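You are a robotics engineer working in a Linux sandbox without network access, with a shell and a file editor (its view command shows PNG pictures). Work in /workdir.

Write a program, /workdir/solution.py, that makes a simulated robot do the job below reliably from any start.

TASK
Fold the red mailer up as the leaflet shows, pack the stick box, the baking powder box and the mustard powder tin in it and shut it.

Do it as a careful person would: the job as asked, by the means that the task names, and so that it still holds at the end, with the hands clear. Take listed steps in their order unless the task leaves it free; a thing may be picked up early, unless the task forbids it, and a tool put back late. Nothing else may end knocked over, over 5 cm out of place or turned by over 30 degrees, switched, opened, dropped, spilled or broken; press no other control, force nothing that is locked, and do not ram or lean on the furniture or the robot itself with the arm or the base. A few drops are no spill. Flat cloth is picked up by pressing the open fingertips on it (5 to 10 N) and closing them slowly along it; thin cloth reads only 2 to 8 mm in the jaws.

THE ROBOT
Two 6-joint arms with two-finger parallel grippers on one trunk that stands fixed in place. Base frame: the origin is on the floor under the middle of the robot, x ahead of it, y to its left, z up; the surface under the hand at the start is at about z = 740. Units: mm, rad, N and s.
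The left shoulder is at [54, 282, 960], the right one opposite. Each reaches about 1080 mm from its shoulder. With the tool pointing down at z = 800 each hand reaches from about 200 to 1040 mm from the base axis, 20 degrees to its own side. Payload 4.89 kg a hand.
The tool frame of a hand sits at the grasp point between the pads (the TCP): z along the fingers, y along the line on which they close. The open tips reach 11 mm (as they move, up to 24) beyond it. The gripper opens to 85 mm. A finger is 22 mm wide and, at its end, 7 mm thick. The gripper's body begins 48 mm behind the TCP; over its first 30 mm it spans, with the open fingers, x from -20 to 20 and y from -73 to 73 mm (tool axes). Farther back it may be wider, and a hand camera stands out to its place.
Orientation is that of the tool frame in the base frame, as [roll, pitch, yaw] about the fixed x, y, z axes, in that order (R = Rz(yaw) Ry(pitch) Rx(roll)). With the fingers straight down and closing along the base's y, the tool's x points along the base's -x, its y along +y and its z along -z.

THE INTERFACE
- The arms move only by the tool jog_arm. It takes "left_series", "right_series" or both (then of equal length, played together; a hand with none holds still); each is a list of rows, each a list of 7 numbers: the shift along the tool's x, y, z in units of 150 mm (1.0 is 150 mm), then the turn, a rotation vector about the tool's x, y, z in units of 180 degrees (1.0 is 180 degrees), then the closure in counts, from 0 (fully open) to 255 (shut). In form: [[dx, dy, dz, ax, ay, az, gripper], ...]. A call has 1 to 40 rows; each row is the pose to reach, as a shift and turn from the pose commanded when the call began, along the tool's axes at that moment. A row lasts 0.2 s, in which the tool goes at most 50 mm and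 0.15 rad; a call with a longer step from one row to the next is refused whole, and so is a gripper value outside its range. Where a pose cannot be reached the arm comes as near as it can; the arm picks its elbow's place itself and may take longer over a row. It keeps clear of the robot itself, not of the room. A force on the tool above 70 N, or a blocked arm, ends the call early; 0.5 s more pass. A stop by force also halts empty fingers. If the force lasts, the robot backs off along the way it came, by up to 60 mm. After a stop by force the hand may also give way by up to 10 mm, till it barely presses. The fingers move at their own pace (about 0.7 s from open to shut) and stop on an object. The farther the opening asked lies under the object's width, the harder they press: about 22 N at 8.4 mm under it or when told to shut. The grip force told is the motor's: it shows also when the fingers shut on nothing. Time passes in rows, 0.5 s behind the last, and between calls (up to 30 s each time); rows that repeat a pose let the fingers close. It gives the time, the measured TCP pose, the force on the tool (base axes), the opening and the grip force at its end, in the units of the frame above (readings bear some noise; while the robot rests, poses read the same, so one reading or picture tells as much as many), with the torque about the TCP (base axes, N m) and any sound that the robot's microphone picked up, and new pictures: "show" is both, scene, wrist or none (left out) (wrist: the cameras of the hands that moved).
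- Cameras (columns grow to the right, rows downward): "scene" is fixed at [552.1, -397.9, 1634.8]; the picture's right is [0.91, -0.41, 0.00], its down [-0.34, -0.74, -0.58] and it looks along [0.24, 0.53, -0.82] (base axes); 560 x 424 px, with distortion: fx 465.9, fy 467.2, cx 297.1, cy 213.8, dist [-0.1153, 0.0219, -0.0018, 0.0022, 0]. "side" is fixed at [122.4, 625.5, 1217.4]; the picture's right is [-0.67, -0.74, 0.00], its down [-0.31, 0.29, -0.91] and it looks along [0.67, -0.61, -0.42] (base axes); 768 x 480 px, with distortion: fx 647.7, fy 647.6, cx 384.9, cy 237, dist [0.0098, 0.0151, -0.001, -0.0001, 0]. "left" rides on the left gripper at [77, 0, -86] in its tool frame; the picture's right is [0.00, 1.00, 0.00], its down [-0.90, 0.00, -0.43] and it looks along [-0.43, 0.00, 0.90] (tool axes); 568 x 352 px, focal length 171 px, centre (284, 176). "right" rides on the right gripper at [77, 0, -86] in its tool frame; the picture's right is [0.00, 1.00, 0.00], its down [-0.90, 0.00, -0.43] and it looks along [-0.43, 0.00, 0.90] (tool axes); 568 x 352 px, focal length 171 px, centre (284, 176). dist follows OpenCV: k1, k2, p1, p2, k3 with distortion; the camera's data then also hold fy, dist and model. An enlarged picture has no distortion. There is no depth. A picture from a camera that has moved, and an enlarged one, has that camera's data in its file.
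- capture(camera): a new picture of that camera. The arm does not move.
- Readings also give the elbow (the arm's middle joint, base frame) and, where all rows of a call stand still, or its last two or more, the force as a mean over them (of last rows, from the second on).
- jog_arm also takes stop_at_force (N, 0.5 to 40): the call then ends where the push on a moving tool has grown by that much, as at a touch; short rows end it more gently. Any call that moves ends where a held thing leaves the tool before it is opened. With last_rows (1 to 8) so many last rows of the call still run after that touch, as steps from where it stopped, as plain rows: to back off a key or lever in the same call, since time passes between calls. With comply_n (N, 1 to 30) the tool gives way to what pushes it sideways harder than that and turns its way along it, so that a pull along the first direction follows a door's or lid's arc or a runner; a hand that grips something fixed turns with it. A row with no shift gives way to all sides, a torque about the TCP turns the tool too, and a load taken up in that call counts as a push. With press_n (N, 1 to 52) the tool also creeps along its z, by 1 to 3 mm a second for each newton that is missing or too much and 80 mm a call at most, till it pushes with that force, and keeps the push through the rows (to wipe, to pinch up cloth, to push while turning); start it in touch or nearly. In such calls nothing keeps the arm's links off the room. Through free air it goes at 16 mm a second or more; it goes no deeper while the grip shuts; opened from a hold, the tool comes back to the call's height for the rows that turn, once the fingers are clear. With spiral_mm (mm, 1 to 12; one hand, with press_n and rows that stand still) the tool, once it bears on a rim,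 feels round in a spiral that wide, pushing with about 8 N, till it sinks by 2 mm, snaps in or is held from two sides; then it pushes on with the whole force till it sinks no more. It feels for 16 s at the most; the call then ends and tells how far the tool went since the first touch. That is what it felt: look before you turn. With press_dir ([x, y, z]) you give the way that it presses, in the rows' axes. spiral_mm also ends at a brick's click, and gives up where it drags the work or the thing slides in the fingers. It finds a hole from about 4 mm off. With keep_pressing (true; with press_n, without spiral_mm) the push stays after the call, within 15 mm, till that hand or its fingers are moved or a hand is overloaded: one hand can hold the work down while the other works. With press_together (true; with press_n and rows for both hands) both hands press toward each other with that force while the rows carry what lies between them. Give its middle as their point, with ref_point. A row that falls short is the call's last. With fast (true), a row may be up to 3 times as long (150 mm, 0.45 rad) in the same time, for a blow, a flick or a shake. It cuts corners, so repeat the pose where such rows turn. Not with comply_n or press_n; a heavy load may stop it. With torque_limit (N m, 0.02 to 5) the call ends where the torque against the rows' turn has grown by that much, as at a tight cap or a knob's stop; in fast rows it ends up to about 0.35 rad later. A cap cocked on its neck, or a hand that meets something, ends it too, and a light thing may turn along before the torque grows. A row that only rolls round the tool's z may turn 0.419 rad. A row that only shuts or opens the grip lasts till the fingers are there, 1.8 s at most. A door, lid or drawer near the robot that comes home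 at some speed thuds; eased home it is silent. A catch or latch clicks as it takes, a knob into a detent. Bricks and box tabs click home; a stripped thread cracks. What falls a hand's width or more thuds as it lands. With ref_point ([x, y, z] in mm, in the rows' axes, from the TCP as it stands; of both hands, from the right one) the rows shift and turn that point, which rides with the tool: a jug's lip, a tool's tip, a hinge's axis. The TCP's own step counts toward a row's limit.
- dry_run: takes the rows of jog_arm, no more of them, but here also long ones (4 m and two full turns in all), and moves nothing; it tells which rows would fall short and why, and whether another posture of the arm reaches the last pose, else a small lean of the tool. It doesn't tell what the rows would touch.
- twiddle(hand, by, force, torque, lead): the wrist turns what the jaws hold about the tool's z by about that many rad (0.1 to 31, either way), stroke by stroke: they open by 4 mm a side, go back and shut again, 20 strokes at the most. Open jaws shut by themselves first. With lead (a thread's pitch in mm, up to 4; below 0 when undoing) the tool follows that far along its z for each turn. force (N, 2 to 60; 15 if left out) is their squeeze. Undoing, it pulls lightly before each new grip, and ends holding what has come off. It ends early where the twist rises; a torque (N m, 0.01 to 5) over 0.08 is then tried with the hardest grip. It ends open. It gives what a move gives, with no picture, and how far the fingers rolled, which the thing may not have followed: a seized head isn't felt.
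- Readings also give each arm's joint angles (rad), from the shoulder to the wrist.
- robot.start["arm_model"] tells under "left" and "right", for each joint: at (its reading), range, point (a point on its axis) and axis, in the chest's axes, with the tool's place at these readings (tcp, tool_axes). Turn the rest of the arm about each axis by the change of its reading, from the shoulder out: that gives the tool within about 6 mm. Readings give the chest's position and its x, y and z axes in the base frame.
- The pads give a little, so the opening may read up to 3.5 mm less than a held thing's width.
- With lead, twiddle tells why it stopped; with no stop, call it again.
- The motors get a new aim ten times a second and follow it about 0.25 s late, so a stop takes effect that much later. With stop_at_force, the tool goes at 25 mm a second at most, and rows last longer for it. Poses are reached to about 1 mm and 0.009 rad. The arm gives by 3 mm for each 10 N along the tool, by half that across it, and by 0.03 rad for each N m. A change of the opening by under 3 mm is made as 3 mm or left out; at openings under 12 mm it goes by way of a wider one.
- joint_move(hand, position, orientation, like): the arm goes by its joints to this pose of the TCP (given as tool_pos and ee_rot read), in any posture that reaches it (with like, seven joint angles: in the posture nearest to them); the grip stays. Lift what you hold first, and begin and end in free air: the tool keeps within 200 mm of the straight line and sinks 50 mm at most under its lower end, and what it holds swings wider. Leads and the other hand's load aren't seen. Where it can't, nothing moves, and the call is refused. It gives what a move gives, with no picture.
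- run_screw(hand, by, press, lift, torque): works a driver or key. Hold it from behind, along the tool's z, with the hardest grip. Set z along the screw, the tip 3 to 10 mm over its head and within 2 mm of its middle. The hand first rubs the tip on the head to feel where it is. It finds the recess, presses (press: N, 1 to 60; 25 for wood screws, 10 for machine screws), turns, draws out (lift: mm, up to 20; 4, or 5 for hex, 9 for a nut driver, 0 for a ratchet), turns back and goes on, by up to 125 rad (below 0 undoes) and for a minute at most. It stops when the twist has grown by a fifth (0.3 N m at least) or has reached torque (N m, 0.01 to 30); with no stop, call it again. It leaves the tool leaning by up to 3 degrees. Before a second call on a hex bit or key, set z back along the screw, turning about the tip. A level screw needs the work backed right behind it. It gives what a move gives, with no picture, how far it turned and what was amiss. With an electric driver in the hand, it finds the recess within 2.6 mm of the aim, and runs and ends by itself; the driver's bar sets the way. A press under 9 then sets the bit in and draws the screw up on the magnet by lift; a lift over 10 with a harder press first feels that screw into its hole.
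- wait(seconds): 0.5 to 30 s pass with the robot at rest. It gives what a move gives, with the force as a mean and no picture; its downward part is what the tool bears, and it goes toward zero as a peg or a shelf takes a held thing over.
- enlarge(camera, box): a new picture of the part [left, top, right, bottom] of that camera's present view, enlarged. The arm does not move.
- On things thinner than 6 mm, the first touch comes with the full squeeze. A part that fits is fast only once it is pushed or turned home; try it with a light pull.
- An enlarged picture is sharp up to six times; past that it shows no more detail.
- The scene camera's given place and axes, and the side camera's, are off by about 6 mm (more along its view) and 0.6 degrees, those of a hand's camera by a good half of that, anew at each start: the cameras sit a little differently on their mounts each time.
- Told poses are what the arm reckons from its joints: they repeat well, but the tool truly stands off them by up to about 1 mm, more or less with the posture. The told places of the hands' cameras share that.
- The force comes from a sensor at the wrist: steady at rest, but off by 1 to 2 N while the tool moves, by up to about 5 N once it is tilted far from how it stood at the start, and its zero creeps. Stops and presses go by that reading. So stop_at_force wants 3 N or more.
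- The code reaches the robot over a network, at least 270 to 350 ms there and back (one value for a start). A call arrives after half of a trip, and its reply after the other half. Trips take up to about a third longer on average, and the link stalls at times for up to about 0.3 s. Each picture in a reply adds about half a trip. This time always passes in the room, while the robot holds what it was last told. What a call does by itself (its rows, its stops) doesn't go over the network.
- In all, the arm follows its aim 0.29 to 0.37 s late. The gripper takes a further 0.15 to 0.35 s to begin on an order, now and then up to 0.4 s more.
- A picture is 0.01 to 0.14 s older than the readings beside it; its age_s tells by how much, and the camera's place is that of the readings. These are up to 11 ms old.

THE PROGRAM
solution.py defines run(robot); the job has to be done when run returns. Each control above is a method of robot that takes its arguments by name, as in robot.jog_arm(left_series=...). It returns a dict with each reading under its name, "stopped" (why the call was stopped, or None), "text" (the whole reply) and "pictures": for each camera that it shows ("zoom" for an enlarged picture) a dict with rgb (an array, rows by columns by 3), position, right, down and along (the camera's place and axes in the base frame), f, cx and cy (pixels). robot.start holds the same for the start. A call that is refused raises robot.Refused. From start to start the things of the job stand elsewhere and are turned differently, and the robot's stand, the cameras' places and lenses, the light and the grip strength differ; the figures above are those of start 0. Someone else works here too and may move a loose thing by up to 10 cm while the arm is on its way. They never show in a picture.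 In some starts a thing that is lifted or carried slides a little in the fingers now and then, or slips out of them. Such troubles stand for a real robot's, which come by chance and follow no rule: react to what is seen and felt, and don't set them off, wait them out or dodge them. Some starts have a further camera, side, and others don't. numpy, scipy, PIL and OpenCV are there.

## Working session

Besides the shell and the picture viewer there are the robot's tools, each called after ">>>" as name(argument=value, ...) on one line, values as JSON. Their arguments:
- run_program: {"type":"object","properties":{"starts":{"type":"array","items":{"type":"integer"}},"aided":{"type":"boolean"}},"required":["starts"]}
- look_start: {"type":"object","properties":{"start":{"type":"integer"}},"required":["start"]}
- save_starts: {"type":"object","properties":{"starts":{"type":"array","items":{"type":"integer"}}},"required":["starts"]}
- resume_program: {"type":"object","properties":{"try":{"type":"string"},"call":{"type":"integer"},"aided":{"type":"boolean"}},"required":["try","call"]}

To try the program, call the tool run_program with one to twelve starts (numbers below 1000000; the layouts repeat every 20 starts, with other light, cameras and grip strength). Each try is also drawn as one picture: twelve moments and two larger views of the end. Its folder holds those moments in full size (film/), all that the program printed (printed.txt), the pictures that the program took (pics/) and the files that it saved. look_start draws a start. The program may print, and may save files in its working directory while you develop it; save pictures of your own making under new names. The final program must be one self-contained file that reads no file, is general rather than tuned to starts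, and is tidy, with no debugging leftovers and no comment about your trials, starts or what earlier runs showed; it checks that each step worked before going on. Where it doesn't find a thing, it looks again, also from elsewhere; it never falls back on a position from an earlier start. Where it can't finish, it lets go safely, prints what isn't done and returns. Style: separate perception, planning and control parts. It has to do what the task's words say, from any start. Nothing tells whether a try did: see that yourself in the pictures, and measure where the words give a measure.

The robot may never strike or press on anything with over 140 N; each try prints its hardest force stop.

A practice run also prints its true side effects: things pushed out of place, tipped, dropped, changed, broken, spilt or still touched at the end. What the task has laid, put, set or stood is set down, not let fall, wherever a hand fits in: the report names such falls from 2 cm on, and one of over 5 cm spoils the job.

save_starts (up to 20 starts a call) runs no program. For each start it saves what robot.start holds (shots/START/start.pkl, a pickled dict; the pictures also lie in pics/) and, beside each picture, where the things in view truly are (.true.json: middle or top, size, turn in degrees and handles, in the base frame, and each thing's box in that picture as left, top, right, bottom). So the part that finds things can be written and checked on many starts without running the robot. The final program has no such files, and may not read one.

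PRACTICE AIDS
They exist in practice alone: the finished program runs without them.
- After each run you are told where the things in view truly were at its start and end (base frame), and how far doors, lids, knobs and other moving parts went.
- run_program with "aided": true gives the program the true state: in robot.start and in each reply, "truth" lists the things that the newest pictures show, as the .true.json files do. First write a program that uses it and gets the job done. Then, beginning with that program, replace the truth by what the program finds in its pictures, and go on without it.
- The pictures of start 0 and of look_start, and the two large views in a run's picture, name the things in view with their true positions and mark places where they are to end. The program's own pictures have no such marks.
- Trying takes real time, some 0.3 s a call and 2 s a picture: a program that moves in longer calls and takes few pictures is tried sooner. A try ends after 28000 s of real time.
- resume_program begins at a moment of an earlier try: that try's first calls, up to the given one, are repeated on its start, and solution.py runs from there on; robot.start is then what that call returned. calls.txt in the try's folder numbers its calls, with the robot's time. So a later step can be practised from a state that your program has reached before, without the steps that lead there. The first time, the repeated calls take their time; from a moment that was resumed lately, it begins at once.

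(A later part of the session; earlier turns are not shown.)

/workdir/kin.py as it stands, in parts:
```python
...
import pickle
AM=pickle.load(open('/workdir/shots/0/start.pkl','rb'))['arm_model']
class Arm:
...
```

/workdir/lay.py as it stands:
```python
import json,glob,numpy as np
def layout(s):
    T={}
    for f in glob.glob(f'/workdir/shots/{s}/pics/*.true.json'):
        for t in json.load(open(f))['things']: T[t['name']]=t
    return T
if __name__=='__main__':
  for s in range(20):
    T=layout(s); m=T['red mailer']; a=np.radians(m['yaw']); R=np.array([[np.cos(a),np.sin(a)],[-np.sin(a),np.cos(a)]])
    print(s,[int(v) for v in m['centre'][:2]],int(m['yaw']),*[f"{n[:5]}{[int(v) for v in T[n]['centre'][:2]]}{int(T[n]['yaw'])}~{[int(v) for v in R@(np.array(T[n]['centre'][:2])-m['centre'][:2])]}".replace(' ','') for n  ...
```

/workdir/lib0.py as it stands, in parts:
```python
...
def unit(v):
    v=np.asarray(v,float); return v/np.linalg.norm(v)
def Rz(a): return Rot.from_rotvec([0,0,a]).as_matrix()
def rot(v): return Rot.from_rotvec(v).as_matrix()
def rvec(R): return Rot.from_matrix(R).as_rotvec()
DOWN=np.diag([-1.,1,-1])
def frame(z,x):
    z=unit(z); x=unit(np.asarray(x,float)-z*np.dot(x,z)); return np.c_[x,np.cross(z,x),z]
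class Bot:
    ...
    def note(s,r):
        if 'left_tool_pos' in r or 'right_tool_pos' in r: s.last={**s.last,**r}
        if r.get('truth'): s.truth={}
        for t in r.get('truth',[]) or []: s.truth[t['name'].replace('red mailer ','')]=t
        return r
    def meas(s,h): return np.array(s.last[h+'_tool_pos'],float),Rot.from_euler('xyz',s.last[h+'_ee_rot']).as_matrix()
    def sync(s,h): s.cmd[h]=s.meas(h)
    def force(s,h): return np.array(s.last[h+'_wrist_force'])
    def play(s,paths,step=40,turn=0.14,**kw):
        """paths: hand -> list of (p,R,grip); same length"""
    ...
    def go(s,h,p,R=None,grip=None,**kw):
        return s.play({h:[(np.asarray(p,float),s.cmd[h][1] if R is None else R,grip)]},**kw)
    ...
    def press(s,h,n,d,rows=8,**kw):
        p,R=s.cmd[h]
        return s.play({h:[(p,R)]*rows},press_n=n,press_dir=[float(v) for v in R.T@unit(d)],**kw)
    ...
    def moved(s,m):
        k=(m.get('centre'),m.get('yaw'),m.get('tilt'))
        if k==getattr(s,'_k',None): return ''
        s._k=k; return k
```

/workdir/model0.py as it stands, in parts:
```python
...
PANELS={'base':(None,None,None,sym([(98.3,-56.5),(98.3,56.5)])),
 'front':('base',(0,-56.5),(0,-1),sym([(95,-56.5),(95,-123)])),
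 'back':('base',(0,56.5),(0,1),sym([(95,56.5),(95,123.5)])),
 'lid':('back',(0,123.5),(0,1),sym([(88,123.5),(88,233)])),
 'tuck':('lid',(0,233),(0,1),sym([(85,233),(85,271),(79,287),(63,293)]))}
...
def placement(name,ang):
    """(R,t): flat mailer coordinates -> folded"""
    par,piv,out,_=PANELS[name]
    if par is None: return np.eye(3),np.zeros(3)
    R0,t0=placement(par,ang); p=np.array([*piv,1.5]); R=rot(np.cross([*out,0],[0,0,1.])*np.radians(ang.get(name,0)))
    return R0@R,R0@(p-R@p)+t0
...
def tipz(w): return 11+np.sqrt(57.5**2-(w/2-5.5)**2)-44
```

```bash
cd /workdir && cat > lib1.py <<'E'
class Arm:
    def __init__(s,m):
        k=[0,1,3,4,5,6]; s.q0=np.array(m['at'])[k]; s.lim=np.array(m['range'])[k]; s.P=np.array(m['point'])[k]+[0,0,960]; s.A=np.array([unit(m['axis'][i]) for i in k])
        s.p=np.array(m['tcp'])+[0,0,960]; s.R=Rot.from_matrix(np.array(m['tool_axes']).T).as_matrix()
    def fk(s,q):
        R=np.eye(3); t=np.zeros(3); P=[];A=[]
        for i in range(6):
            P.append(R@s.P[i]+t); A.append(R@s.A[i]); r=rot(s.A[i]*(q[i]-s.q0[i])); t=R@(s.P[i]-r@s.P[i])+t; R=R@r
        return R@s.p+t,R@s.R,np.array(P),np.array(A)
    def ik(s,p,R):
        q=np.array([.4,.6,1.6,2.2,1.57,0.]); lo,hi=s.lim.T.copy(); lo[5],hi[5]=-9,9; lo[4]=0.05
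        for it in range(100):
            pp,RR,P,A=s.fk(q); e=np.r_[p-pp,300*rvec(R@RR.T)]
            if np.linalg.norm(e)<.05: break
            J=np.r_[np.cross(A,pp-P).T,300*A.T]; d=np.linalg.solve(J.T@J+100*np.eye(6),J.T@e); d*=min(1,.3/np.abs(d).max())
            q=np.clip(q+d,lo,hi)
        q[5]=(q[5]+np.pi)%(2*np.pi)-np.pi
        return q,np.linalg.norm(e)
def lean(deg,az):
    a,b=np.radians([deg,az]); return -np.array([np.sin(a)*np.cos(b),np.sin(a)*np.sin(b),np.cos(a)])
def tool(deg,az,x): return frame(lean(deg,az),x)
def tippts(w=0):
    t=tipz(w); return np.array([(x,s*(y+w/2),t-z) for x in(-11,11) for s in (1,-1) for y,z in((0,0),(4.5,0),(7,6))],float)
def against(name,ang,pt,R,side=-1):
    Rp,t=placement(name,ang); n=Rp[:,2]*side; c=Rp@[*pt,1.5]+t+1.5*n
    P=(tippts()-[0,0,tipz(0)])@R.T; return c-n*(P@n).min()-tipz(0)*R[:,2]
def stand(pt,R,h=3,w=0):
    P=tippts(w)@R.T; return np.array([*pt,h])-tipz(w)*R[:,2]*[1,1,0]-[0,0,P[:,2].min()]
def counts(w): return int(round(np.clip(255*(1-w/85),0,255)))
class Job(Bot):
    def __init__(s,robot):
        Bot.__init__(s,robot); s.arm={h:Arm(m) for h,m in (robot.start.get('arm_model') or ARM_MODEL).items()}; s.all={}
        s.see()
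    def see(s,cam='scene'):
        s.note(s.r.capture(camera=cam)); s.loc()
    def loc(s):
        T=s.truth; m=T['red mailer']; s.c=np.array([*m['centre'][:2],740.]); a=np.radians(m['yaw'])
        P=[];Q=[]
        for n,t in T.items():
            k=NAMES.get(n)
            if k:
                par,piv,out,poly=PANELS[k]
                if k[:4] in('fron','back','oute'): P.append([*piv]); Q.append(t['pivot'][:2])
        if len(P)>=3:
            P=np.array(P);Q=np.array(Q); p=P-P.mean(0); q=Q-Q.mean(0); a=np.arctan2((p[:,0]*q[:,1]-p[:,1]*q[:,0]).sum(),(p*q).sum())
            s.c[:2]=(Q.mean(0)-Rz(a)[:2,:2]@P.mean(0)+s.c[:2])/2
        s.M=Rz(a)
    def ang(s): return {NAMES[n]:t['now'] for n,t in s.truth.items() if n in NAMES}
    def W(s,p,R,g=None): return s.c+s.M@np.asarray(p,float),s.M@R,g
    def mv(s,h,poses,**kw): return s.play({h:[s.W(*q) for q in poses]},**kw)
    def mv2(s,L,R,**kw): return s.play({'left':[s.W(*q) for q in L],'right':[s.W(*q) for q in R]},**kw)
    def here(s,h): p,R=s.cmd[h]; return s.M.T@(p-s.c),s.M.T@R
    def fly(s,h,p,R,g=None,z=None,world=False):
        if not world: p,R,_=s.W(p,R)
        p0,R0=s.cmd[h]; path=[]; a=p0.copy(); b=np.array(p,float)
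        if z is not None: a[2]=max(a[2],740+z); b[2]=max(b[2],740+z); path.append((a,R0))
        A=s.arm[h]; q0,_=A.ik(a,R0); q1,e=A.ik(b,R)
        if e>1 or abs(q1[5])>3.03: print('  IK',h,e,q1)
        for t in np.linspace(0,1,9)[1:-1]: path.append((a+(b-a)*t,A.fk(q0+(q1-q0)*t)[1],g))
        path+=[(b,R,g),(np.array(p,float),R,g)]
        r=s.play({h:path},step=48)
        if r['stopped'] and 'left the tool' in r['stopped']: return s.fly(h,p,R,g,z,True)
    def back(s,h,d,g=None):
        p,R=s.cmd[h]; q=p-d*R[:,2]
        for k in range(2):
            if not s.go(h,q,R,g)['stopped']: break
    def hold(s,h,pt,R,n=40,z=150,up=60):
        p=stand(pt,R,6); s.fly(h,p-up*R[:,2],R,255,z); s.mv(h,[(p,R)]); s.press(h,n,[0,0,-1],keep_pressing=True)
    def p(s,tag,h='right'):
        m=s.truth.get('red mailer',{})
        print(tag,'F',s.M.T@s.force(h),s.moved(m),' '.join(f'{k}={v:.0f}' for k,v in sorted(s.ang().items()) if abs(v)>1))
    def pry(s,h,edge,inw,L,N,angs,z=150,sg=1):
        inw=np.array([*inw,0.]); R=frame([0,0,-1],-sg*inw); off=R@[-11*sg,0,24.]; e=np.array([*edge,0.])
        s.fly(h,e-4*inw+[0,0,60]-off,R,255,z); s.mv(h,[(e-4*inw+[0,0,4]-off,R)]); f0=s.force(h)
        s.mv(h,[(e-4*inw-[0,0,5]-off,R)],stop_at_force=4,step=1)
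        q=s.here(h)[0]+3*inw
        for k in range(12):
            s.mv(h,[(q,R)]); f=-(s.M.T@(s.force(h)-f0))@inw
            if f>N-2: break
            q=q+inw*min(1.5,(N-f)*.2)
        s.p(f'pre{k}',h)
        p0=q+off; hinge=e+inw*L+[0,0,1.5]; ax=np.cross([0,0,1],inw); t0=0
        for t1 in angs:
            s.mv(h,[(hinge+rot(ax*t)@(p0-hinge)-off,R) for t in np.radians(np.arange(t0+2.5,t1+1,2.5))]); t0=t1; s.p(f' {t1}',h)
        return R,off
NAMES={'front wall':'front','back wall':'back','lid':'lid','tuck flap':'tuck'}
for a,b in (('right','R'),('left','L')):
    NAMES.update({f'{a} front ear':'fear'+b,f'{a} back ear':'bear'+b,f'{a} outer wall':'outer'+b,f'{a} wall top':'top'+b,f'{a} inner wall':'inner'+b,f'{a} lid wing':'wing'+b})
E
python3 - <<'E'
import pickle,sys
sys.path.insert(0,'/workdir')
from lay import layout
print(sorted({n for s in range(20) for n in layout(s)}))
open('/workdir/am.py','w').write('ARM_MODEL='+repr(pickle.load(open('/workdir/shots/0/start.pkl','rb'))['arm_model'])+'\n')
E
cat > mk.sh <<'E'
#!/bin/sh
cd /workdir; cat lib0.py model0.py am.py lib1.py ${1:-exp.py} > solution.py
E
chmod +x mk.sh
cat > exp.py <<'E'
def run(robot):
    b=Job(robot)
    b.play({'left':[([400,480,1050],DOWN)],'right':[([400,-480,1050],DOWN)]}); b.see(); b.p('start')
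    b.hold('left',(10,15),tool(35,160,[0,-1,0]))
    R,off=b.pry('right',(30,-123),(0,1),66.5,15,(25,50,70))
    b.mv('right',[(np.array([30,-75,58])-off,R),(np.array([30,-58,50])-off,R)]); b.p('90')
    b.mv('right',[(against('front',{'front':t},(30,-56.5-52),R),R) for t in (100,110,120)]); b.p('120')
    b.mv('right',[(np.array([30,-58,50])-off,R),(np.array([30,-110,50])-off,R),(np.array([30,-110,110])-off,R)]); b.p('rel')
    b.mv('right',[((30,-74,110),R,0)]*3+[((30,-74,52),R,0),((30,-62,56),R,counts(50)),((30,-56.5,62),R,counts(10))]); b.p('near')
    b.mv('right',[((30,-56.5,62),R,255)]); b.p('pinch'); print(b.last['right_gripper_width'])
    b.back('left',60); b.fly('left',[400,480,1050],DOWN,world=True); b.p('free')
    b.c=np.array([600,0,740.]); b.M=Rz(-np.pi/2)
    b.mv('right',[((30,-56.5,62),R)],step=10,turn=.04); b.p('moved')
    b.mv('right',[((30,-62,56),R,counts(50)),((30,-74,52),R,0),((30,-74,52),R,0),((30,-74,120),R,0)]); b.p('open')
    b.fly('right',[400,-480,1050],DOWN,world=True); b.see(); b.p('end')
E
./mk.sh
```

```text
['baking powder box', 'mailer leaflet', 'mustard powder tin', 'red mailer', 'red mailer back wall', 'red mailer front wall', 'red mailer inside', 'red mailer left back ear', 'red mailer left front ear', 'red mailer left inner wall', 'red mailer left lid wing', 'red mailer left outer wall', 'red mailer left wall top', 'red mailer lid', 'red mailer right back ear', 'red mailer right front ear', 'red mailer right inner wall', 'red mailer right lid wing', 'red mailer right outer wall', 'red mailer right wall top', 'red mailer tuck flap', 'stick box']
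```

>>> run_program(starts=[3], aided=true)

```text
start 3: the program ran to its end; ended at 66 s after 31 calls; force stops 0; side effects: none; picture: runs/015_start3/film.png
truly, at the start (base frame, mm): red mailer middle [589.0, -41.0, 741.0], turned -79.0 degrees; stick box middle [727.0, 240.0, 749.0], turned 179.0 degrees; red mailer inside top [593.0, -40.0, 743.0], turned -79.0 degrees; baking powder box middle [676.0, -363.0, 749.0], turned -67.0 degrees; mustard powder tin middle [510.0, -275.0, 749.0], turned 58.0 degrees; red mailer right inner wall middle [627.0, -243.0, 741.0], turned to 0.0 degrees (shut 90.0, open 0.0); red mailer left inner wall middle [550.0, 160.0, 741.0], turned to 0.0 degrees (shut 90.0, open 0.0); red mailer right front ear middle [524.0, -176.0, 741.0], turned to -0.0 degrees (shut 90.0, open 0.0); red mailer left back ear middle [653.0, 94.0, 741.0], turned to 0.0 degrees (shut 90.0, open 0.0); red mailer right wall top middle [621.0, -207.0, 741.0], turned to 0.0 degrees (shut 90.0, open 0.0); red mailer left wall top middle [557.0, 125.0, 741.0], turned to 0.0 degrees (shut 90.0, open 0.0); red mailer left lid wing middle [743.0, 102.0, 741.0], turned to 0.0 degrees (shut 90.0, open 0.0); red mailer left outer wall middle [564.0, 89.0, 741.0], turned to -0.0 degrees (shut 90.0, open 0.0); red mailer right outer wall middle [614.0, -171.0, 741.0], turned to -0.0 degrees (shut 90.0, open 0.0); red mailer left front ear middle [479.0, 60.0, 741.0], turned to -0.0 degrees (shut 90.0, open 0.0); red mailer right back ear middle [698.0, -142.0, 741.0], turned to 0.0 degrees (shut 90.0, open 0.0)
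truly, at the end (base frame, mm): red mailer middle [591.0, -33.0, 742.0], turned -79.0 degrees; stick box middle [727.0, 240.0, 749.0], turned 179.0 degrees; red mailer inside top [595.0, -32.0, 743.0], turned -79.0 degrees; baking powder box middle [676.0, -363.0, 749.0], turned -67.0 degrees; mustard powder tin middle [510.0, -275.0, 749.0], turned 58.0 degrees
truly, parts that move: red mailer right inner wall turns from 90 (shut) to 0 (open) degrees: 0 at the start, 0 to 0 on the way, -0 at the end; red mailer left inner wall turns from 90 (shut) to 0 (open) degrees: 0 at the start, 0 to 0 on the way, -0 at the end; red mailer right front ear turns from 90 (shut) to 0 (open) degrees: -0 at the start, -0 to -0 on the way, 0 at the end; red mailer left back ear turns from 90 (shut) to 0 (open) degrees: 0 at the start, 0 to 0 on the way, 0 at the end; red mailer right wall top turns from 90 (shut) to 0 (open) degrees: 0 at the start, 0 to 0 on the way, -0 at the end; red mailer left wall top turns from 90 (shut) to 0 (open) degrees: 0 at the start, 0 to 0 on the way, -0 at the end; red mailer left lid wing turns from 90 (shut) to 0 (open) degrees: 0 at the start, 0 to 0 on the way, 0 at the end; red mailer left outer wall turns from 90 (shut) to 0 (open) degrees: -0 at the start, -0 to 0.1 on the way, 0.1 at the end
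start F [-0.  -0.2  0.2] ([589.0, -41.0, 741.0], -79.0, 0) 
pre7 F [  0.8 -13.8   5.6] ([591.0, -41.0, 741.0], -79.0, 0) 
 25 F [-0.3  0.2  0.2] ([592.0, -41.0, 741.0], -79.0, 0) front=2
 50 F [-0.3  0.1 -0.1]  front=2
 70 F [-0.4  0.1  0.6]  front=2
90 F [-0.6  0.5  0.6]  front=2
120 F [-0.6  0.   0.2]  front=2
rel F [-0.6  0.3  0.1]  front=2
near F [-0.3 -0.1  0.2]  front=2
pinch F [-0.4  0.1  0. ]  front=2
0.0
free F [-0.9  0.2  0.4] ([591.0, -33.0, 742.0], -79.0, 0) front=3
moved F [-0.2  0.1  0.4]  front=3
open F [-0.4  0.   0.1]  front=3
end F [-0.6  0.3  0.7]
```

```bash
cd /workdir && cat > exp.py <<'E'
def preload(b,h,e,inw,R,off,N,z0=4):
    b.mv(h,[(e-4*inw+[0,0,z0]-off,R)]); f0=b.force(h)
    b.mv(h,[(e-4*inw-[0,0,5]-off,R)],stop_at_force=4,step=1)
    q=b.here(h)[0]; print('touch',q+off-e); q=q+5*inw
    for k in range(12):
        b.mv(h,[(q,R)]); F=b.M.T@(b.force(h)-f0); f=-F@inw; print('   ',q+off-e,b.M.T@(b.meas(h)[0]-b.c)+off-e,F)
        if f>N-2: break
        q=q+inw*min(2,(N-f)*.3)
    return q
def run(robot):
    b=Job(robot)
    b.play({'left':[([400,480,1050],DOWN)],'right':[([400,-480,1050],DOWN)]}); b.see(); b.p('start')
    b.hold('left',(10,15),tool(35,160,[0,-1,0])); b.p('hold','left')
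    h='right'; inw=np.array([0,1.,0]); R=frame([0,0,-1],-inw); off=R@[-11,0,24.]; e=np.array([30,-123,0.]); L=66.5
    b.fly(h,e-4*inw+[0,0,60]-off,R,255,150)
    for angs in ((2,4,6,8),(3,6,9,12,15,20,25,30)):
        q=preload(b,h,e,inw,R,off,15)
        p0=q+off; hinge=e+inw*L+[0,0,1.5]; ax=np.cross([0,0,1],inw)
        for t in angs:
            b.mv(h,[(hinge+rot(ax*np.radians(t))@(p0-hinge)-off,R)]); print(t,b.M.T@(b.meas(h)[0]-b.c)+off-e,b.M.T@b.force(h),b.ang()['front'],b.truth['red mailer']['centre'])
        b.mv(h,[(b.here(h)[0]-10*inw,R)]); print('rel',b.ang()['front'])
E
./mk.sh
```

```text
(no output)
```

>>> run_program(starts=[3], aided=true)

```text
start 3: the program ran to its end; ended at 56 s after 36 calls; force stops 0; side effects: gift box is still touched; picture: runs/016_start3/film.png
truly, at the start (base frame, mm): red mailer middle [589.0, -41.0, 741.0], turned -79.0 degrees; stick box middle [727.0, 240.0, 749.0], turned 179.0 degrees; red mailer inside top [593.0, -40.0, 743.0], turned -79.0 degrees; baking powder box middle [676.0, -363.0, 749.0], turned -67.0 degrees; mustard powder tin middle [510.0, -275.0, 749.0], turned 58.0 degrees; red mailer right inner wall middle [627.0, -243.0, 741.0], turned to 0.0 degrees (shut 90.0, open 0.0); red mailer left inner wall middle [550.0, 160.0, 741.0], turned to 0.0 degrees (shut 90.0, open 0.0); red mailer right front ear middle [524.0, -176.0, 741.0], turned to -0.0 degrees (shut 90.0, open 0.0); red mailer left back ear middle [653.0, 94.0, 741.0], turned to 0.0 degrees (shut 90.0, open 0.0); red mailer right wall top middle [621.0, -207.0, 741.0], turned to 0.0 degrees (shut 90.0, open 0.0); red mailer left wall top middle [557.0, 125.0, 741.0], turned to 0.0 degrees (shut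 90.0, open 0.0); red mailer left lid wing middle [743.0, 102.0, 741.0], turned to 0.0 degrees (shut 90.0, open 0.0); red mailer left outer wall middle [564.0, 89.0, 741.0], turned to -0.0 degrees (shut 90.0, open 0.0); red mailer right outer wall middle [614.0, -171.0, 741.0], turned to -0.0 degrees (shut 90.0, open 0.0); red mailer left front ear middle [479.0, 60.0, 741.0], turned to -0.0 degrees (shut 90.0, open 0.0); red mailer right back ear middle [698.0, -142.0, 741.0], turned to 0.0 degrees (shut 90.0, open 0.0)
truly, at the end (base frame, mm): red mailer middle [593.0, -41.0, 741.0], turned -79.0 degrees; stick box middle [727.0, 240.0, 749.0], turned 179.0 degrees; red mailer inside top [597.0, -41.0, 743.0], turned -79.0 degrees; baking powder box middle [676.0, -363.0, 749.0], turned -67.0 degrees; mustard powder tin middle [510.0, -275.0, 749.0], turned 58.0 degrees; red mailer front wall middle [505.0, -59.0, 745.0], turned to 6.9 degrees (shut 90.0, open 0.0); red mailer back wall middle [681.0, -24.0, 741.0], turned to 0.0 degrees (shut 90.0, open 0.0); red mailer right front ear middle [529.0, -176.0, 745.0], turned to 0.0 degrees (shut 90.0, open 0.0); red mailer left outer wall middle [567.0, 88.0, 742.0], turned to 0.0 degrees (shut 90.0, open 0.0); red mailer left back ear middle [657.0, 94.0, 742.0], turned to 0.0 degrees (shut 90.0, open 0.0); red mailer right outer wall middle [618.0, -171.0, 742.0], turned to 0.0 degrees (shut 90.0, open 0.0); red mailer right back ear middle [703.0, -142.0, 742.0], turned to 0.0 degrees (shut 90.0, open 0.0); red mailer lid middle [768.0, -7.0, 742.0], turned to -0.0 degrees (shut 90.0, open 0.0); red mailer left front ear middle [483.0, 59.0, 745.0], turned to 0.0 degrees (shut 90.0, open 0.0); red mailer left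 wall top middle [560.0, 124.0, 742.0], turned to -0.0 degrees (shut 90.0, open 0.0); red mailer right wall top middle [625.0, -207.0, 742.0], turned to -0.0 degrees (shut 90.0, open 0.0)
truly, parts that move: red mailer right inner wall turns from 90 (shut) to 0 (open) degrees: 0 at the start, 0 to 0 on the way, 0 at the end; red mailer left inner wall turns from 90 (shut) to 0 (open) degrees: 0 at the start, 0 to 0 on the way, 0 at the end; red mailer right front ear turns from 90 (shut) to 0 (open) degrees: -0 at the start, -0 to -0 on the way, 0 at the end; red mailer left back ear turns from 90 (shut) to 0 (open) degrees: 0 at the start, 0 to 0 on the way, 0 at the end; red mailer right wall top turns from 90 (shut) to 0 (open) degrees: 0 at the start, 0 to 0 on the way, -0 at the end; red mailer left wall top turns from 90 (shut) to 0 (open) degrees: 0 at the start, 0 to 0 on the way, -0 at the end; red mailer left lid wing turns from 90 (shut) to 0 (open) degrees: 0 at the start, 0 to 0 on the way, 0 at the end; red mailer left outer wall turns from 90 (shut) to 0 (open) degrees: -0 at the start, -0 to -0 on the way, 0 at the end
start F [-0.3 -0.1  0.2] ([589.0, -41.0, 741.0], -79.0, 0) 
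hold F [ -4.2 -12.5  39.7]  
touch [-0.4 -3.4  0.1]
    [-0.4  1.6  0.1] [ 0.2 -0.   0.1] [-0.1 -4.4  1.3]
    [-0.4  3.6  0.1] [0.6 0.7 0.2] [ 0.2 -9.9  3.9]
    [-0.4  5.1  0.1] [0.5 1.5 0.1] [  0.8 -11.8   4.7]
    [-0.4  6.1  0.1] [0.5 1.6 0.1] [  0.8 -11.9   4.5]
    [-0.4  7.1  0.1] [0.6 1.9 0.1] [  0.9 -12.7   4.6]
    [-0.4  7.7  0.1] [0.6 2.2 0.2] [  2.  -15.    5.6]
2 [0.7 2.6 0.3] [  1.2 -13.3   1.2] 0.0 [592.0, -41.0, 741.0]
4 [0.8 2.8 1.9] [ -0.1 -11.3  -0.2] 1.4 [592.0, -41.0, 741.0]
6 [1.1 2.7 4.5] [ -0.3 -11.3  -0.7] 3.7 [592.0, -41.0, 741.0]
8 [0.9 3.3 6.2] [ -0.1 -11.5  -0.4] 5.2 [592.0, -41.0, 741.0]
rel 0.5
touch [ 0.  -4.6  0.1]
    [0.  0.4 0.1] [0.2 1.1 0.2] [-1.  -1.3  1.4]
    [0.  2.4 0.1] [0.5 2.7 0.2] [-1.  -1.6  0.6]
    [0.  4.4 0.1] [0.5 2.8 0.2] [-0.8 -5.   0. ]
    [0.  6.4 0.1] [0.5 3.  0.3] [ -0.6 -12.1   4.6]
    [0.  7.3 0.1] [0.5 3.1 0.3] [  0.  -14.5   5.2]
3 [0.7 3.  1.1] [ -0.4 -12.7  -0.1] 1.3 [592.0, -41.0, 741.0]
6 [0.8 3.4 4.3] [ -0.5 -11.7  -0.4] 3.8 [592.0, -41.0, 741.0]
9 [0.7 3.7 7.2] [ -0.4 -11.4  -0.7] 6.5 [592.0, -41.0, 741.0]
12 [ 0.8  4.2 10.5] [ -0.3 -11.9  -1.1] 9.2 [592.0, -41.0, 741.0]
15 [ 0.9  4.8 13.8] [ -0.5 -11.7  -0.8] 12.1 [592.0, -41.0, 741.0]
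20 [ 0.8  6.  18.5] [  0.9 -12.8  -0.7] 16.3 [592.0, -41.0, 741.0]
25 [ 1.1  8.  23.9] [  1.1 -13.7   0.6] 21.2 [593.0, -41.0, 741.0]
30 [ 0.9 10.1 29.1] [  0.8 -15.    3. ] 25.9 [593.0, -41.0, 741.0]
rel 6.9
```

```bash
cd /workdir && cat > exp.py <<'E'
def run(robot):
    b=Job(robot)
    b.play({'left':[([400,480,1050],DOWN)],'right':[([400,-480,1050],DOWN)]}); b.see(); b.p('start')
    b.hold('left',(10,15),tool(35,160,[0,-1,0])); b.p('hold','left')
    b.press('left',40,[0,0,-1],keep_pressing=True,rows=5); b.p('hold2','left')
    F=b.force('left'); p,R=b.cmd['left']
    b.play({'left':[(p+F*[.3,.3,0],R)]*5},press_n=40,press_dir=list(R.T@[0,0,-1.]),keep_pressing=True); b.p('hold3','left')
    h='right'; inw=np.array([0,1.,0]); R=frame([0,0,-1],-inw); off=R@[-11,0,24.]; e=np.array([30,-123,0.]); L=66.5
    b.fly(h,e-4*inw+[0,0,60]-off,R,255,150)
    def pr(t): print(t,b.M.T@(b.meas(h)[0]-b.c)+off-e,b.M.T@b.force(h),b.ang()['front'],b.truth['red mailer']['centre'],b.M.T@b.force('left'))
    for N,dz,n in ((12,1.,10),(12,2.,5),(8,1.,10),(15,1.5,18)):
        b.mv(h,[(e-4*inw+[0,0,4]-off,R)])
        b.mv(h,[(e-4*inw-[0,0,5]-off,R)],stop_at_force=4,step=1); pr('touch')
        b.press(h,N,b.M@inw); pr('press')
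        q=b.here(h)[0]
        b.mv(h,[(q+[0,0,dz*k],R) for k in range(1,n+1)],press_n=N,press_dir=[-1,0,0]); pr('lift')
        b.mv(h,[(b.here(h)[0]-10*inw,R)]); print('rel',b.ang()['front'])
E
./mk.sh
```

```text
(no output)
```

>>> run_program(starts=[3], aided=true)

```text
start 3: the program ran to its end; ended at 64 s after 29 calls; force stops 0; side effects: gift box is still touched; picture: runs/017_start3/film.png
truly, at the start (base frame, mm): red mailer middle [589.0, -41.0, 741.0], turned -79.0 degrees; stick box middle [727.0, 240.0, 749.0], turned 179.0 degrees; red mailer inside top [593.0, -40.0, 743.0], turned -79.0 degrees; baking powder box middle [676.0, -363.0, 749.0], turned -67.0 degrees; mustard powder tin middle [510.0, -275.0, 749.0], turned 58.0 degrees; red mailer right inner wall middle [627.0, -243.0, 741.0], turned to 0.0 degrees (shut 90.0, open 0.0); red mailer left inner wall middle [550.0, 160.0, 741.0], turned to 0.0 degrees (shut 90.0, open 0.0); red mailer right front ear middle [524.0, -176.0, 741.0], turned to -0.0 degrees (shut 90.0, open 0.0); red mailer left back ear middle [653.0, 94.0, 741.0], turned to 0.0 degrees (shut 90.0, open 0.0); red mailer right wall top middle [621.0, -207.0, 741.0], turned to 0.0 degrees (shut 90.0, open 0.0); red mailer left wall top middle [557.0, 125.0, 741.0], turned to 0.0 degrees (shut 90.0, open 0.0); red mailer left lid wing middle [743.0, 102.0, 741.0], turned to 0.0 degrees (shut 90.0, open 0.0); red mailer left outer wall middle [564.0, 89.0, 741.0], turned to -0.0 degrees (shut 90.0, open 0.0); red mailer right outer wall middle [614.0, -171.0, 741.0], turned to -0.0 degrees (shut 90.0, open 0.0); red mailer left front ear middle [479.0, 60.0, 741.0], turned to -0.0 degrees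 (shut 90.0, open 0.0); red mailer right back ear middle [698.0, -142.0, 741.0], turned to 0.0 degrees (shut 90.0, open 0.0)
truly, at the end (base frame, mm): red mailer middle [590.0, -41.0, 741.0], turned -79.0 degrees; stick box middle [727.0, 240.0, 749.0], turned 179.0 degrees; red mailer inside top [594.0, -40.0, 743.0], turned -79.0 degrees; baking powder box middle [676.0, -363.0, 749.0], turned -67.0 degrees; mustard powder tin middle [510.0, -275.0, 749.0], turned 58.0 degrees; red mailer front wall middle [502.0, -58.0, 741.0], turned to -0.0 degrees (shut 90.0, open 0.0); red mailer back wall middle [678.0, -24.0, 741.0], turned to 0.0 degrees (shut 90.0, open 0.0); red mailer right front ear middle [526.0, -176.0, 742.0], turned to 0.0 degrees (shut 90.0, open 0.0); red mailer left outer wall middle [564.0, 89.0, 742.0], turned to 0.0 degrees (shut 90.0, open 0.0); red mailer left back ear middle [654.0, 94.0, 742.0], turned to 0.0 degrees (shut 90.0, open 0.0); red mailer right outer wall middle [615.0, -171.0, 742.0], turned to 0.0 degrees (shut 90.0, open 0.0); red mailer right back ear middle [700.0, -142.0, 742.0], turned to 0.0 degrees (shut 90.0, open 0.0); red mailer lid middle [765.0, -7.0, 742.0], turned to -0.0 degrees (shut 90.0, open 0.0); red mailer left front ear middle [480.0, 60.0, 742.0], turned to 0.0 degrees (shut 90.0, open 0.0); red mailer left wall top middle [557.0, 125.0, 742.0], turned to -0.0 degrees (shut 90.0, open 0.0); red mailer right wall top middle [622.0, -207.0, 742.0], turned to -0.0 degrees (shut 90.0, open 0.0)
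truly, parts that move: red mailer right inner wall turns from 90 (shut) to 0 (open) degrees: 0 at the start, 0 to 0 on the way, 0 at the end; red mailer left inner wall turns from 90 (shut) to 0 (open) degrees: 0 at the start, 0 to 0 on the way, 0 at the end; red mailer right front ear turns from 90 (shut) to 0 (open) degrees: -0 at the start, -0 to -0 on the way, 0 at the end; red mailer left back ear turns from 90 (shut) to 0 (open) degrees: 0 at the start, 0 to 0 on the way, 0 at the end; red mailer right wall top turns from 90 (shut) to 0 (open) degrees: 0 at the start, 0 to 0 on the way, -0 at the end; red mailer left wall top turns from 90 (shut) to 0 (open) degrees: 0 at the start, 0 to 0 on the way, -0 at the end; red mailer left lid wing turns from 90 (shut) to 0 (open) degrees: 0 at the start, 0 to 0 on the way, 0 at the end; red mailer left outer wall turns from 90 (shut) to 0 (open) degrees: -0 at the start, -0 to -0 on the way, 0 at the end
start F [-0.  -0.2  0.2] ([589.0, -41.0, 741.0], -79.0, 0) 
hold F [ -3.9 -12.3  39.9]  
hold2 F [ -3.8 -12.6  42. ]  
hold3 F [ 3.3 -1.2 39.4]  
touch [-0.4 -5.2  0.3] [-0.2  0.4  0.3] 0.0 [589.0, -41.0, 741.0] [ 3.1 -1.4 39.7]
press [-0.1 -0.2  0. ] [ -0.5 -12.1   5. ] -0.0 [589.0, -41.0, 741.0] [ 3.3 -0.7 38.8]
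lift [-0.   0.4  9. ] [ -0.8 -10.1  -1. ] 7.5 [589.0, -41.0, 741.0] [ 3.2 -0.5 39. ]
rel -0.0
touch [-0.4 -0.6  3. ] [-0.3  0.4  0.5] -0.0 [589.0, -41.0, 741.0] [ 3.  -1.  39.3]
press [-0.3 21.4  3.1] [-0.6 -2.   3. ] -0.0 [589.0, -41.0, 741.0] [ 3.2 -0.8 39.5]
lift [-0.2 36.9 12.6] [-0.7 -0.1  0.6] -0.0 [589.0, -41.0, 741.0] [ 3.  -0.8 39.3]
rel -0.0
touch [-0.5 -4.8  0.3] [-0.8  0.6  0.8] -0.0 [589.0, -41.0, 741.0] [ 2.6 -0.8 39.6]
press [-0.2 -0.   0.2] [ 0.8 -8.2  4.5] -0.0 [589.0, -41.0, 741.0] [ 3.1 -0.4 38.9]
lift [-0.2  0.7  8.9] [-0.1 -6.  -1.2] 7.5 [589.0, -41.0, 741.0] [ 3.1 -0.4 39.4]
rel 0.0
touch [ 0.  -1.9  0.2] [-0.5  0.2  0.8] 0.0 [589.0, -41.0, 741.0] [ 2.8 -0.7 39.5]
press [0.2 0.5 0.2] [  2.1 -16.7   4. ] -0.0 [590.0, -41.0, 741.0] [ 3.   1.3 38.3]
lift [ 0.5 14.8 27.2] [-0.4  0.1  0.2] -0.0 [590.0, -41.0, 741.0] [ 2.8  0.7 38.6]
rel -0.0
```

```bash
cd /workdir && python3 - <<'E'
import re
s=open('lib1.py').read()
a=s.index("    def hold(s,h,pt"); b=s.index("    def p(s,tag")
s=s[:a]+'''    def hold(s,h,pt,R,n=45,z=150,up=60,bias=(0,0)):
        p=stand(pt,R,5); s.fly(h,p-up*R[:,2],R,255,z); s.mv(h,[(p,R)]); f0=s.force(h); s.press(h,n,[0,0,-1])
        F=s.force(h)-f0-s.M@[*bias,0]; p,R=s.cmd[h]
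        s.play({h:[(p+F*[.25,.25,0],R)]*5},press_n=n,press_dir=list(R.T@[0,0,-1.]),keep_pressing=True)
    def unhold(s,h,d=60):
        s.back(h,d); s.sync(h)
'''+s[b:]
a=s.index("    def pry(s,h"); b=s.index("NAMES={")
s=s[:a]+'''    def pry(s,h,edge,inw,N,H,z=150,sg=1,dz=1.):
        inw=np.array([*inw,0.]); R=frame([0,0,-1],-sg*inw); off=R@[-11*sg,0,24.]; e=np.array([*edge,0.])
        s.fly(h,e-5*inw+[0,0,60]-off,R,255,z); s.mv(h,[(e-5*inw+[0,0,4]-off,R)])
        s.mv(h,[(e-5*inw-[0,0,5]-off,R)],stop_at_force=4,step=1)
        s.press(h,N,s.M@inw); s.p('press',h); q=s.here(h)[0]; print(q+off-e)
        s.mv(h,[(q+[0,0,k],R) for k in np.arange(dz,H+.1,dz)],press_n=N,press_dir=[-sg,0,0]); s.p('lift',h); print(s.here(h)[0]+off-e)
        return R,off
'''+s[b:]
open('lib1.py','w').write(s)
E
cat > exp.py <<'E'
def run(robot):
    b=Job(robot)
    b.play({'left':[([400,480,1050],DOWN)],'right':[([400,-480,1050],DOWN)]}); b.see(); b.p('start')
    b.hold('left',(10,15),tool(35,160,[0,-1,0]),bias=(0,6)); b.p('hold','left')
    R,off=b.pry('right',(30,-123),(0,1),22,26); print(b.last['text'])
    ed=lambda t,d:(on('front',{'front':t},(30,-123,0))-[0,0,d]-off,R)
    b.mv('right',[ed(t,d) for t,d in ((30,2),(40,4),(50,6))],step=6); b.p('50')
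    b.mv('right',[ed(t,d) for t,d in ((60,8),(70,10),(80,13),(90,16))],step=10); b.p('90')
    b.mv('right',[(against('front',{'front':t},(30,-56.5-52),R),R) for t in (100,110,120)]); b.p('120')
    b.mv('right',[(np.array([30,-58,50])-off,R),(np.array([30,-110,50])-off,R),(np.array([30,-110,110])-off,R)]); b.p('rel'); b.sync('right')
    R=frame([0,0,-1],[-1,0,0])
    b.fly('right',(30,-74,110),R,0); b.mv('right',[((30,-74,52),R,0),((30,-62,56),R,counts(50)),((30,-56.5,62),R,counts(10))]); b.p('near')
    b.mv('right',[((30,-56.5,62),R,255)]); b.p('pinch'); print(b.last['right_gripper_width'])
    b.unhold('left'); b.fly('left',[400,480,1050],DOWN,world=True); b.p('free')
    b.c=np.array([600,0,740.]); b.M=Rz(-np.pi/2)
    b.mv('right',[((30,-56.5,62),R)],step=10,turn=.04); b.p('moved')
    b.mv('right',[((30,-62,56),R,counts(50)),((30,-74,52),R,0),((30,-74,52),R,0),((30,-74,120),R,0)]); b.p('open')
    b.fly('right',[400,-480,1050],DOWN,world=True); b.see(); b.p('end')
E
./mk.sh
```

```text
(no output)
```

>>> run_program(starts=[3], aided=true)

```text
start 3: the program ran to its end; ended at 67 s after 25 calls; force stops 1, the hardest at 70 N; side effects: none; picture: runs/018_start3/film.png
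truly, at the start (base frame, mm): red mailer middle [589.0, -41.0, 741.0], turned -79.0 degrees; stick box middle [727.0, 240.0, 749.0], turned 179.0 degrees; red mailer inside top [593.0, -40.0, 743.0], turned -79.0 degrees; baking powder box middle [676.0, -363.0, 749.0], turned -67.0 degrees; mustard powder tin middle [510.0, -275.0, 749.0], turned 58.0 degrees; red mailer right inner wall middle [627.0, -243.0, 741.0], turned to 0.0 degrees (shut 90.0, open 0.0); red mailer left inner wall middle [550.0, 160.0, 741.0], turned to 0.0 degrees (shut 90.0, open 0.0); red mailer right front ear middle [524.0, -176.0, 741.0], turned to -0.0 degrees (shut 90.0, open 0.0); red mailer left back ear middle [653.0, 94.0, 741.0], turned to 0.0 degrees (shut 90.0, open 0.0); red mailer right wall top middle [621.0, -207.0, 741.0], turned to 0.0 degrees (shut 90.0, open 0.0); red mailer left wall top middle [557.0, 125.0, 741.0], turned to 0.0 degrees (shut 90.0, open 0.0); red mailer left lid wing middle [743.0, 102.0, 741.0], turned to 0.0 degrees (shut 90.0, open 0.0); red mailer left outer wall middle [564.0, 89.0, 741.0], turned to -0.0 degrees (shut 90.0, open 0.0); red mailer right outer wall middle [614.0, -171.0, 741.0], turned to -0.0 degrees (shut 90.0, open 0.0); red mailer left front ear middle [479.0, 60.0, 741.0], turned to -0.0 degrees (shut 90.0, open 0.0); red mailer right back ear middle [698.0, -142.0, 741.0], turned to 0.0 degrees (shut 90.0, open 0.0)
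truly, at the end (base frame, mm): red mailer middle [606.0, -39.0, 742.0], turned -78.0 degrees; stick box middle [727.0, 240.0, 749.0], turned 179.0 degrees; red mailer inside top [610.0, -38.0, 743.0], turned -78.0 degrees; baking powder box middle [676.0, -363.0, 749.0], turned -67.0 degrees; mustard powder tin middle [510.0, -275.0, 749.0], turned 58.0 degrees
truly, parts that move: red mailer right inner wall turns from 90 (shut) to 0 (open) degrees: 0 at the start, 0 to 0 on the way, -0 at the end; red mailer left inner wall turns from 90 (shut) to 0 (open) degrees: 0 at the start, 0 to 0 on the way, -0 at the end; red mailer right front ear turns from 90 (shut) to 0 (open) degrees: -0 at the start, -0 to 0.3 on the way, 0.3 at the end; red mailer left back ear turns from 90 (shut) to 0 (open) degrees: 0 at the start, 0 to 0.2 on the way, 0.1 at the end; red mailer right wall top turns from 90 (shut) to 0 (open) degrees: 0 at the start, -0.1 to 0 on the way, -0 at the end; red mailer left wall top turns from 90 (shut) to 0 (open) degrees: 0 at the start, -0.1 to 0 on the way, -0 at the end; red mailer left lid wing turns from 90 (shut) to 0 (open) degrees: 0 at the start, 0 to 0 on the way, 0 at the end; red mailer left outer wall turns from 90 (shut) to 0 (open) degrees: -0 at the start, -0 to 0.4 on the way, 0 at the end
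start F [-0.  -0.2  0.2] ([589.0, -41.0, 741.0], -79.0, 0) 
hold F [ 1.6 -0.  45.8]  
  STOP stopped in row 5 (left hand): the force on the tool passed its limit at 70 N (the readings are from after the stop); the commanded pose is now the measured one
press F [-0.9  1.3  2.3] ([592.0, -41.0, 741.0], -78.0, 0) 
[0.2 2.6 0.3]
lift F [-0.4  0.2  0.3] ([606.0, -40.0, 741.0], -78.0, 0) 
[-0.1 82.3 25.1]
clock: 31.8
left_tool_pos: [609.8, -32.8, 765.4]
left_ee_rot: [-2.522, -0.128, -3.061]
left_wrist_force: [-0.3, -0.7, 5.3]
left_wrist_torque: [0.24, -0.32, 0.13]
left_gripper_width: 0.0
left_gripper_force: 0.1
left_joint angles: [0.295, 0.778, 0.0, 1.73, 2.651, 0.955, 0.461]
left_elbow: [344.1, 327.0, 1262.0]
right_tool_pos: [544.0, -80.2, 789.1]
right_ee_rot: [3.142, -0.01, -2.953]
right_wrist_force: [0.1, 0.4, 0.3]
right_wrist_torque: [-0.05, 0.02, -0.02]
right_gripper_width: 0.0
right_gripper_force: 28.7
right_joint angles: [0.382, 0.538, 0.0, 1.878, 2.405, 1.567, 0.194]
right_elbow: [259.0, -331.9, 1325.1]
right joints allow a turn about the tool's z of: [2.793, -3.142]
chest position: [0.0, 0.1, 959.9]
chest axes: [[1.0, 0.0, 0.0001], [0.0, 1.0, 0.0], [-0.0001, 0.0, 1.0]]
stops so far: 1, the hardest at 70 N
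50 F [-0.5  0.1  0.5]  
90 F [-0.7 -0.1  0.4]  
120 F [-0.4 -0.   0.4]  
rel F [-0.5 -0.   0. ]  
near F [-0.4  0.3  0.1]  
pinch F [-0.4  0.2  0.2]  
0.0
free F [-0.6  0.2  0.4] ([606.0, -39.0, 742.0], -78.0, 0) 
moved F [-0.5  0.3  0.9]  
open F [-0.5  0.1  0.1]  
end F [-0.7  0.6  0.4]
```

```bash
cd /workdir && head -c 1500 runs/018_start3/printed.txt
```

```text
start F [-0.  -0.2  0.2] ([589.0, -41.0, 741.0], -79.0, 0) 
hold F [ 1.6 -0.  45.8]  
  STOP stopped in row 5 (left hand): the force on the tool passed its limit at 70 N (the readings are from after the stop); the commanded pose is now the measured one
press F [-0.9  1.3  2.3] ([592.0, -41.0, 741.0], -78.0, 0) 
[0.2 2.6 0.3]
lift F [-0.4  0.2  0.3] ([606.0, -40.0, 741.0], -78.0, 0) 
[-0.1 82.3 25.1]
clock: 31.8
left_tool_pos: [609.8, -32.8, 765.4]
left_ee_rot: [-2.522, -0.128, -3.061]
left_wrist_force: [-0.3, -0.7, 5.3]
left_wrist_torque: [0.24, -0.32, 0.13]
left_gripper_width: 0.0
left_gripper_force: 0.1
left_joint angles: [0.295, 0.778, 0.0, 1.73, 2.651, 0.955, 0.461]
left_elbow: [344.1, 327.0, 1262.0]
right_tool_pos: [544.0, -80.2, 789.1]
right_ee_rot: [3.142, -0.01, -2.953]
right_wrist_force: [0.1, 0.4, 0.3]
right_wrist_torque: [-0.05, 0.02, -0.02]
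right_gripper_width: 0.0
right_gripper_force: 28.7
right_joint angles: [0.382, 0.538, 0.0, 1.878, 2.405, 1.567, 0.194]
right_elbow: [259.0, -331.9, 1325.1]
right joints allow a turn about the tool's z of: [2.793, -3.142]
chest position: [0.0, 0.1, 959.9]
chest axes: [[1.0, 0.0, 0.0001], [0.0, 1.0, 0.0], [-0.0001, 0.0, 1.0]]
stops so far: 1, the hardest at 70 N
50 F [-0.5  0.1  0.5]  
90 F [-0.7 -0.1  0.4]  
120 F [-0.4 -0.   0.4]  
rel F [-0.5 -0.   0. ]  
near F [-0.4  0.3  0.1]  
pinch F [-0.4  0.2  0.2]  
0.0
free F [-0.6  0.2  0.4] ([606.0, -39.0, 742.0], -78.0, 0) 
moved F [-0.5  0.3  0.9]  
open F [-0.5  0.1  0.1]  
end F
```

```bash
cd /workdir && cat runs/018_start3/calls.txt | head -12; cat > exp.py <<'E'
def run(robot):
    b=Job(robot); h='right'; b.p('start','left')
    inw=np.array([0,1.,0]); R=frame([0,0,-1],-inw); off=R@[-11,0,24.]; e=np.array([30,-123,0.])
    def pr(t): print(t,b.M.T@(b.meas(h)[0]-b.c)+off-e,b.M.T@b.force(h),b.ang()['front'],b.truth['red mailer']['centre'],b.M.T@b.force('left'),b.meas('left')[0])
    pr('0')
    for N in (6,10,14,18,22):
        b.press(h,N,b.M@inw,rows=4); pr(N)
    for k in range(4):
        q=b.here(h)[0]
        b.mv(h,[(q+[0,0,k],R) for k in np.arange(1,8)],press_n=22,press_dir=[-1,0,0]); pr('lift')
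E
./mk.sh
```

```text
1 0.2 s capture
2 3.2 s jog_arm
3 3.5 s capture
4 8.5 s jog_arm
5 9.9 s jog_arm
6 12.5 s jog_arm
7 14.5 s jog_arm
8 20.2 s jog_arm
9 21.6 s jog_arm
10 23.8 s jog_arm
11 25.6 s jog_arm
12 31.8 s jog_arm
```

>>> resume_program(try="018_start3", call=10, aided=true)

```text
start 3: the program ran to its end; ended at 43 s after 10 calls; force stops 0; side effects: gift box is still touched; gift box front is still touched; picture: runs/019_start3/film.png
truly, at the start (base frame, mm): red mailer middle [589.0, -41.0, 741.0], turned -79.0 degrees; stick box middle [727.0, 240.0, 749.0], turned 179.0 degrees; red mailer inside top [593.0, -40.0, 743.0], turned -79.0 degrees; baking powder box middle [676.0, -363.0, 749.0], turned -67.0 degrees; mustard powder tin middle [510.0, -275.0, 749.0], turned 58.0 degrees; red mailer right inner wall middle [627.0, -243.0, 741.0], turned to 0.0 degrees (shut 90.0, open 0.0); red mailer left inner wall middle [550.0, 160.0, 741.0], turned to 0.0 degrees (shut 90.0, open 0.0); red mailer right front ear middle [524.0, -176.0, 741.0], turned to -0.0 degrees (shut 90.0, open 0.0); red mailer left back ear middle [653.0, 94.0, 741.0], turned to 0.0 degrees (shut 90.0, open 0.0); red mailer right wall top middle [621.0, -207.0, 741.0], turned to 0.0 degrees (shut 90.0, open 0.0); red mailer left wall top middle [557.0, 125.0, 741.0], turned to 0.0 degrees (shut 90.0, open 0.0); red mailer left lid wing middle [743.0, 102.0, 741.0], turned to 0.0 degrees (shut 90.0, open 0.0); red mailer left outer wall middle [564.0, 89.0, 741.0], turned to -0.0 degrees (shut 90.0, open 0.0); red mailer right outer wall middle [614.0, -171.0, 741.0], turned to -0.0 degrees (shut 90.0, open 0.0); red mailer left front ear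 middle [479.0, 60.0, 741.0], turned to -0.0 degrees (shut 90.0, open 0.0); red mailer right back ear middle [698.0, -142.0, 741.0], turned to 0.0 degrees (shut 90.0, open 0.0)
truly, at the end (base frame, mm): red mailer middle [590.0, -41.0, 741.0], turned -79.0 degrees; stick box middle [727.0, 240.0, 749.0], turned 179.0 degrees; red mailer inside top [594.0, -40.0, 743.0], turned -79.0 degrees; baking powder box middle [676.0, -363.0, 749.0], turned -67.0 degrees; mustard powder tin middle [510.0, -275.0, 749.0], turned 58.0 degrees; red mailer front wall middle [505.0, -58.0, 755.0], turned to 24.1 degrees (shut 90.0, open 0.0); red mailer back wall middle [679.0, -23.0, 741.0], turned to 0.0 degrees (shut 90.0, open 0.0); red mailer right front ear middle [530.0, -175.0, 755.0], turned to 0.0 degrees (shut 90.0, open 0.0); red mailer left outer wall middle [565.0, 89.0, 742.0], turned to 0.0 degrees (shut 90.0, open 0.0); red mailer left back ear middle [654.0, 94.0, 742.0], turned to 0.0 degrees (shut 90.0, open 0.0); red mailer right outer wall middle [616.0, -170.0, 742.0], turned to 0.0 degrees (shut 90.0, open 0.0); red mailer right back ear middle [701.0, -141.0, 742.0], turned to 0.0 degrees (shut 90.0, open 0.0); red mailer left front ear middle [483.0, 60.0, 755.0], turned to 0.0 degrees (shut 90.0, open 0.0); red mailer lid middle [765.0, -6.0, 742.0], turned to -0.0 degrees (shut 90.0, open 0.0); red mailer left wall top middle [557.0, 125.0, 742.0], turned to -0.0 degrees (shut 90.0, open 0.0); red mailer right wall top middle [623.0, -207.0, 742.0], turned to -0.0 degrees (shut 90.0, open 0.0)
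truly, parts that move: red mailer right inner wall turns from 90 (shut) to 0 (open) degrees: 0 at the start, 0 to 0 on the way, 0 at the end; red mailer left inner wall turns from 90 (shut) to 0 (open) degrees: 0 at the start, 0 to 0 on the way, 0 at the end; red mailer right front ear turns from 90 (shut) to 0 (open) degrees: -0 at the start, -0 to -0 on the way, 0 at the end; red mailer left back ear turns from 90 (shut) to 0 (open) degrees: 0 at the start, 0 to 0 on the way, 0 at the end; red mailer right wall top turns from 90 (shut) to 0 (open) degrees: 0 at the start, 0 to 0 on the way, -0 at the end; red mailer left wall top turns from 90 (shut) to 0 (open) degrees: 0 at the start, 0 to 0 on the way, -0 at the end; red mailer left lid wing turns from 90 (shut) to 0 (open) degrees: 0 at the start, 0 to 0 on the way, 0 at the end; red mailer left outer wall turns from 90 (shut) to 0 (open) degrees: -0 at the start, -0 to -0 on the way, 0 at the end
start F [ 1.9  0.  45.5] ([589.0, -41.0, 741.0], -79.0, 0) 
0 [-0.4 -4.2  0. ] [-1.5 -0.1  1.8] 0.0 [589.0, -41.0, 741.0] [ 1.9  0.  45.5] [607.8 -33.8 764.7]
6 [-0.1  0.   0. ] [-1.6 -7.6  1.5] 0.0 [589.0, -41.0, 741.0] [ 2.2  0.1 45.2] [607.7 -33.8 764.7]
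10 [0.1 0.1 0. ] [-1.5 -8.8  4.1] -0.0 [589.0, -41.0, 741.0] [ 2.1  0.3 45.3] [607.8 -33.8 764.7]
14 [-0.   0.2  0.1] [  0.8 -13.1   3.1] 0.0 [589.0, -41.0, 741.0] [ 2.2  0.7 45.3] [607.8 -33.8 764.7]
18 [0.  0.5 0.1] [  0.5 -19.5   7.3] -0.0 [589.0, -41.0, 741.0] [ 2.1  1.1 44.8] [607.8 -33.7 764.7]
22 [0.1 0.8 0.2] [ -0.9 -22.    8.2] -0.0 [589.0, -41.0, 741.0] [ 2.4  1.8 44.4] [608.  -33.7 764.7]
lift [0.6 1.7 4.8] [  1.6 -21.   -0.2] 4.1 [590.0, -41.0, 741.0] [ 2.3  3.2 44.6] [608.7 -33.5 764.5]
lift [ 0.6  2.6 12. ] [  1.  -20.4   0.6] 10.3 [590.0, -41.0, 741.0] [ 2.3  3.6 44.2] [608.8 -33.4 764.5]
lift [ 0.6  4.2 19.2] [  1.1 -20.4   1.5] 16.7 [590.0, -41.0, 741.0] [ 2.6  4.4 44.5] [609.  -33.4 764.5]
lift [ 0.7  7.2 27.2] [  1.4 -19.7   4.1] 24.1 [590.0, -41.0, 741.0] [ 2.5  4.7 44.2] [609.1 -33.3 764.5]
```

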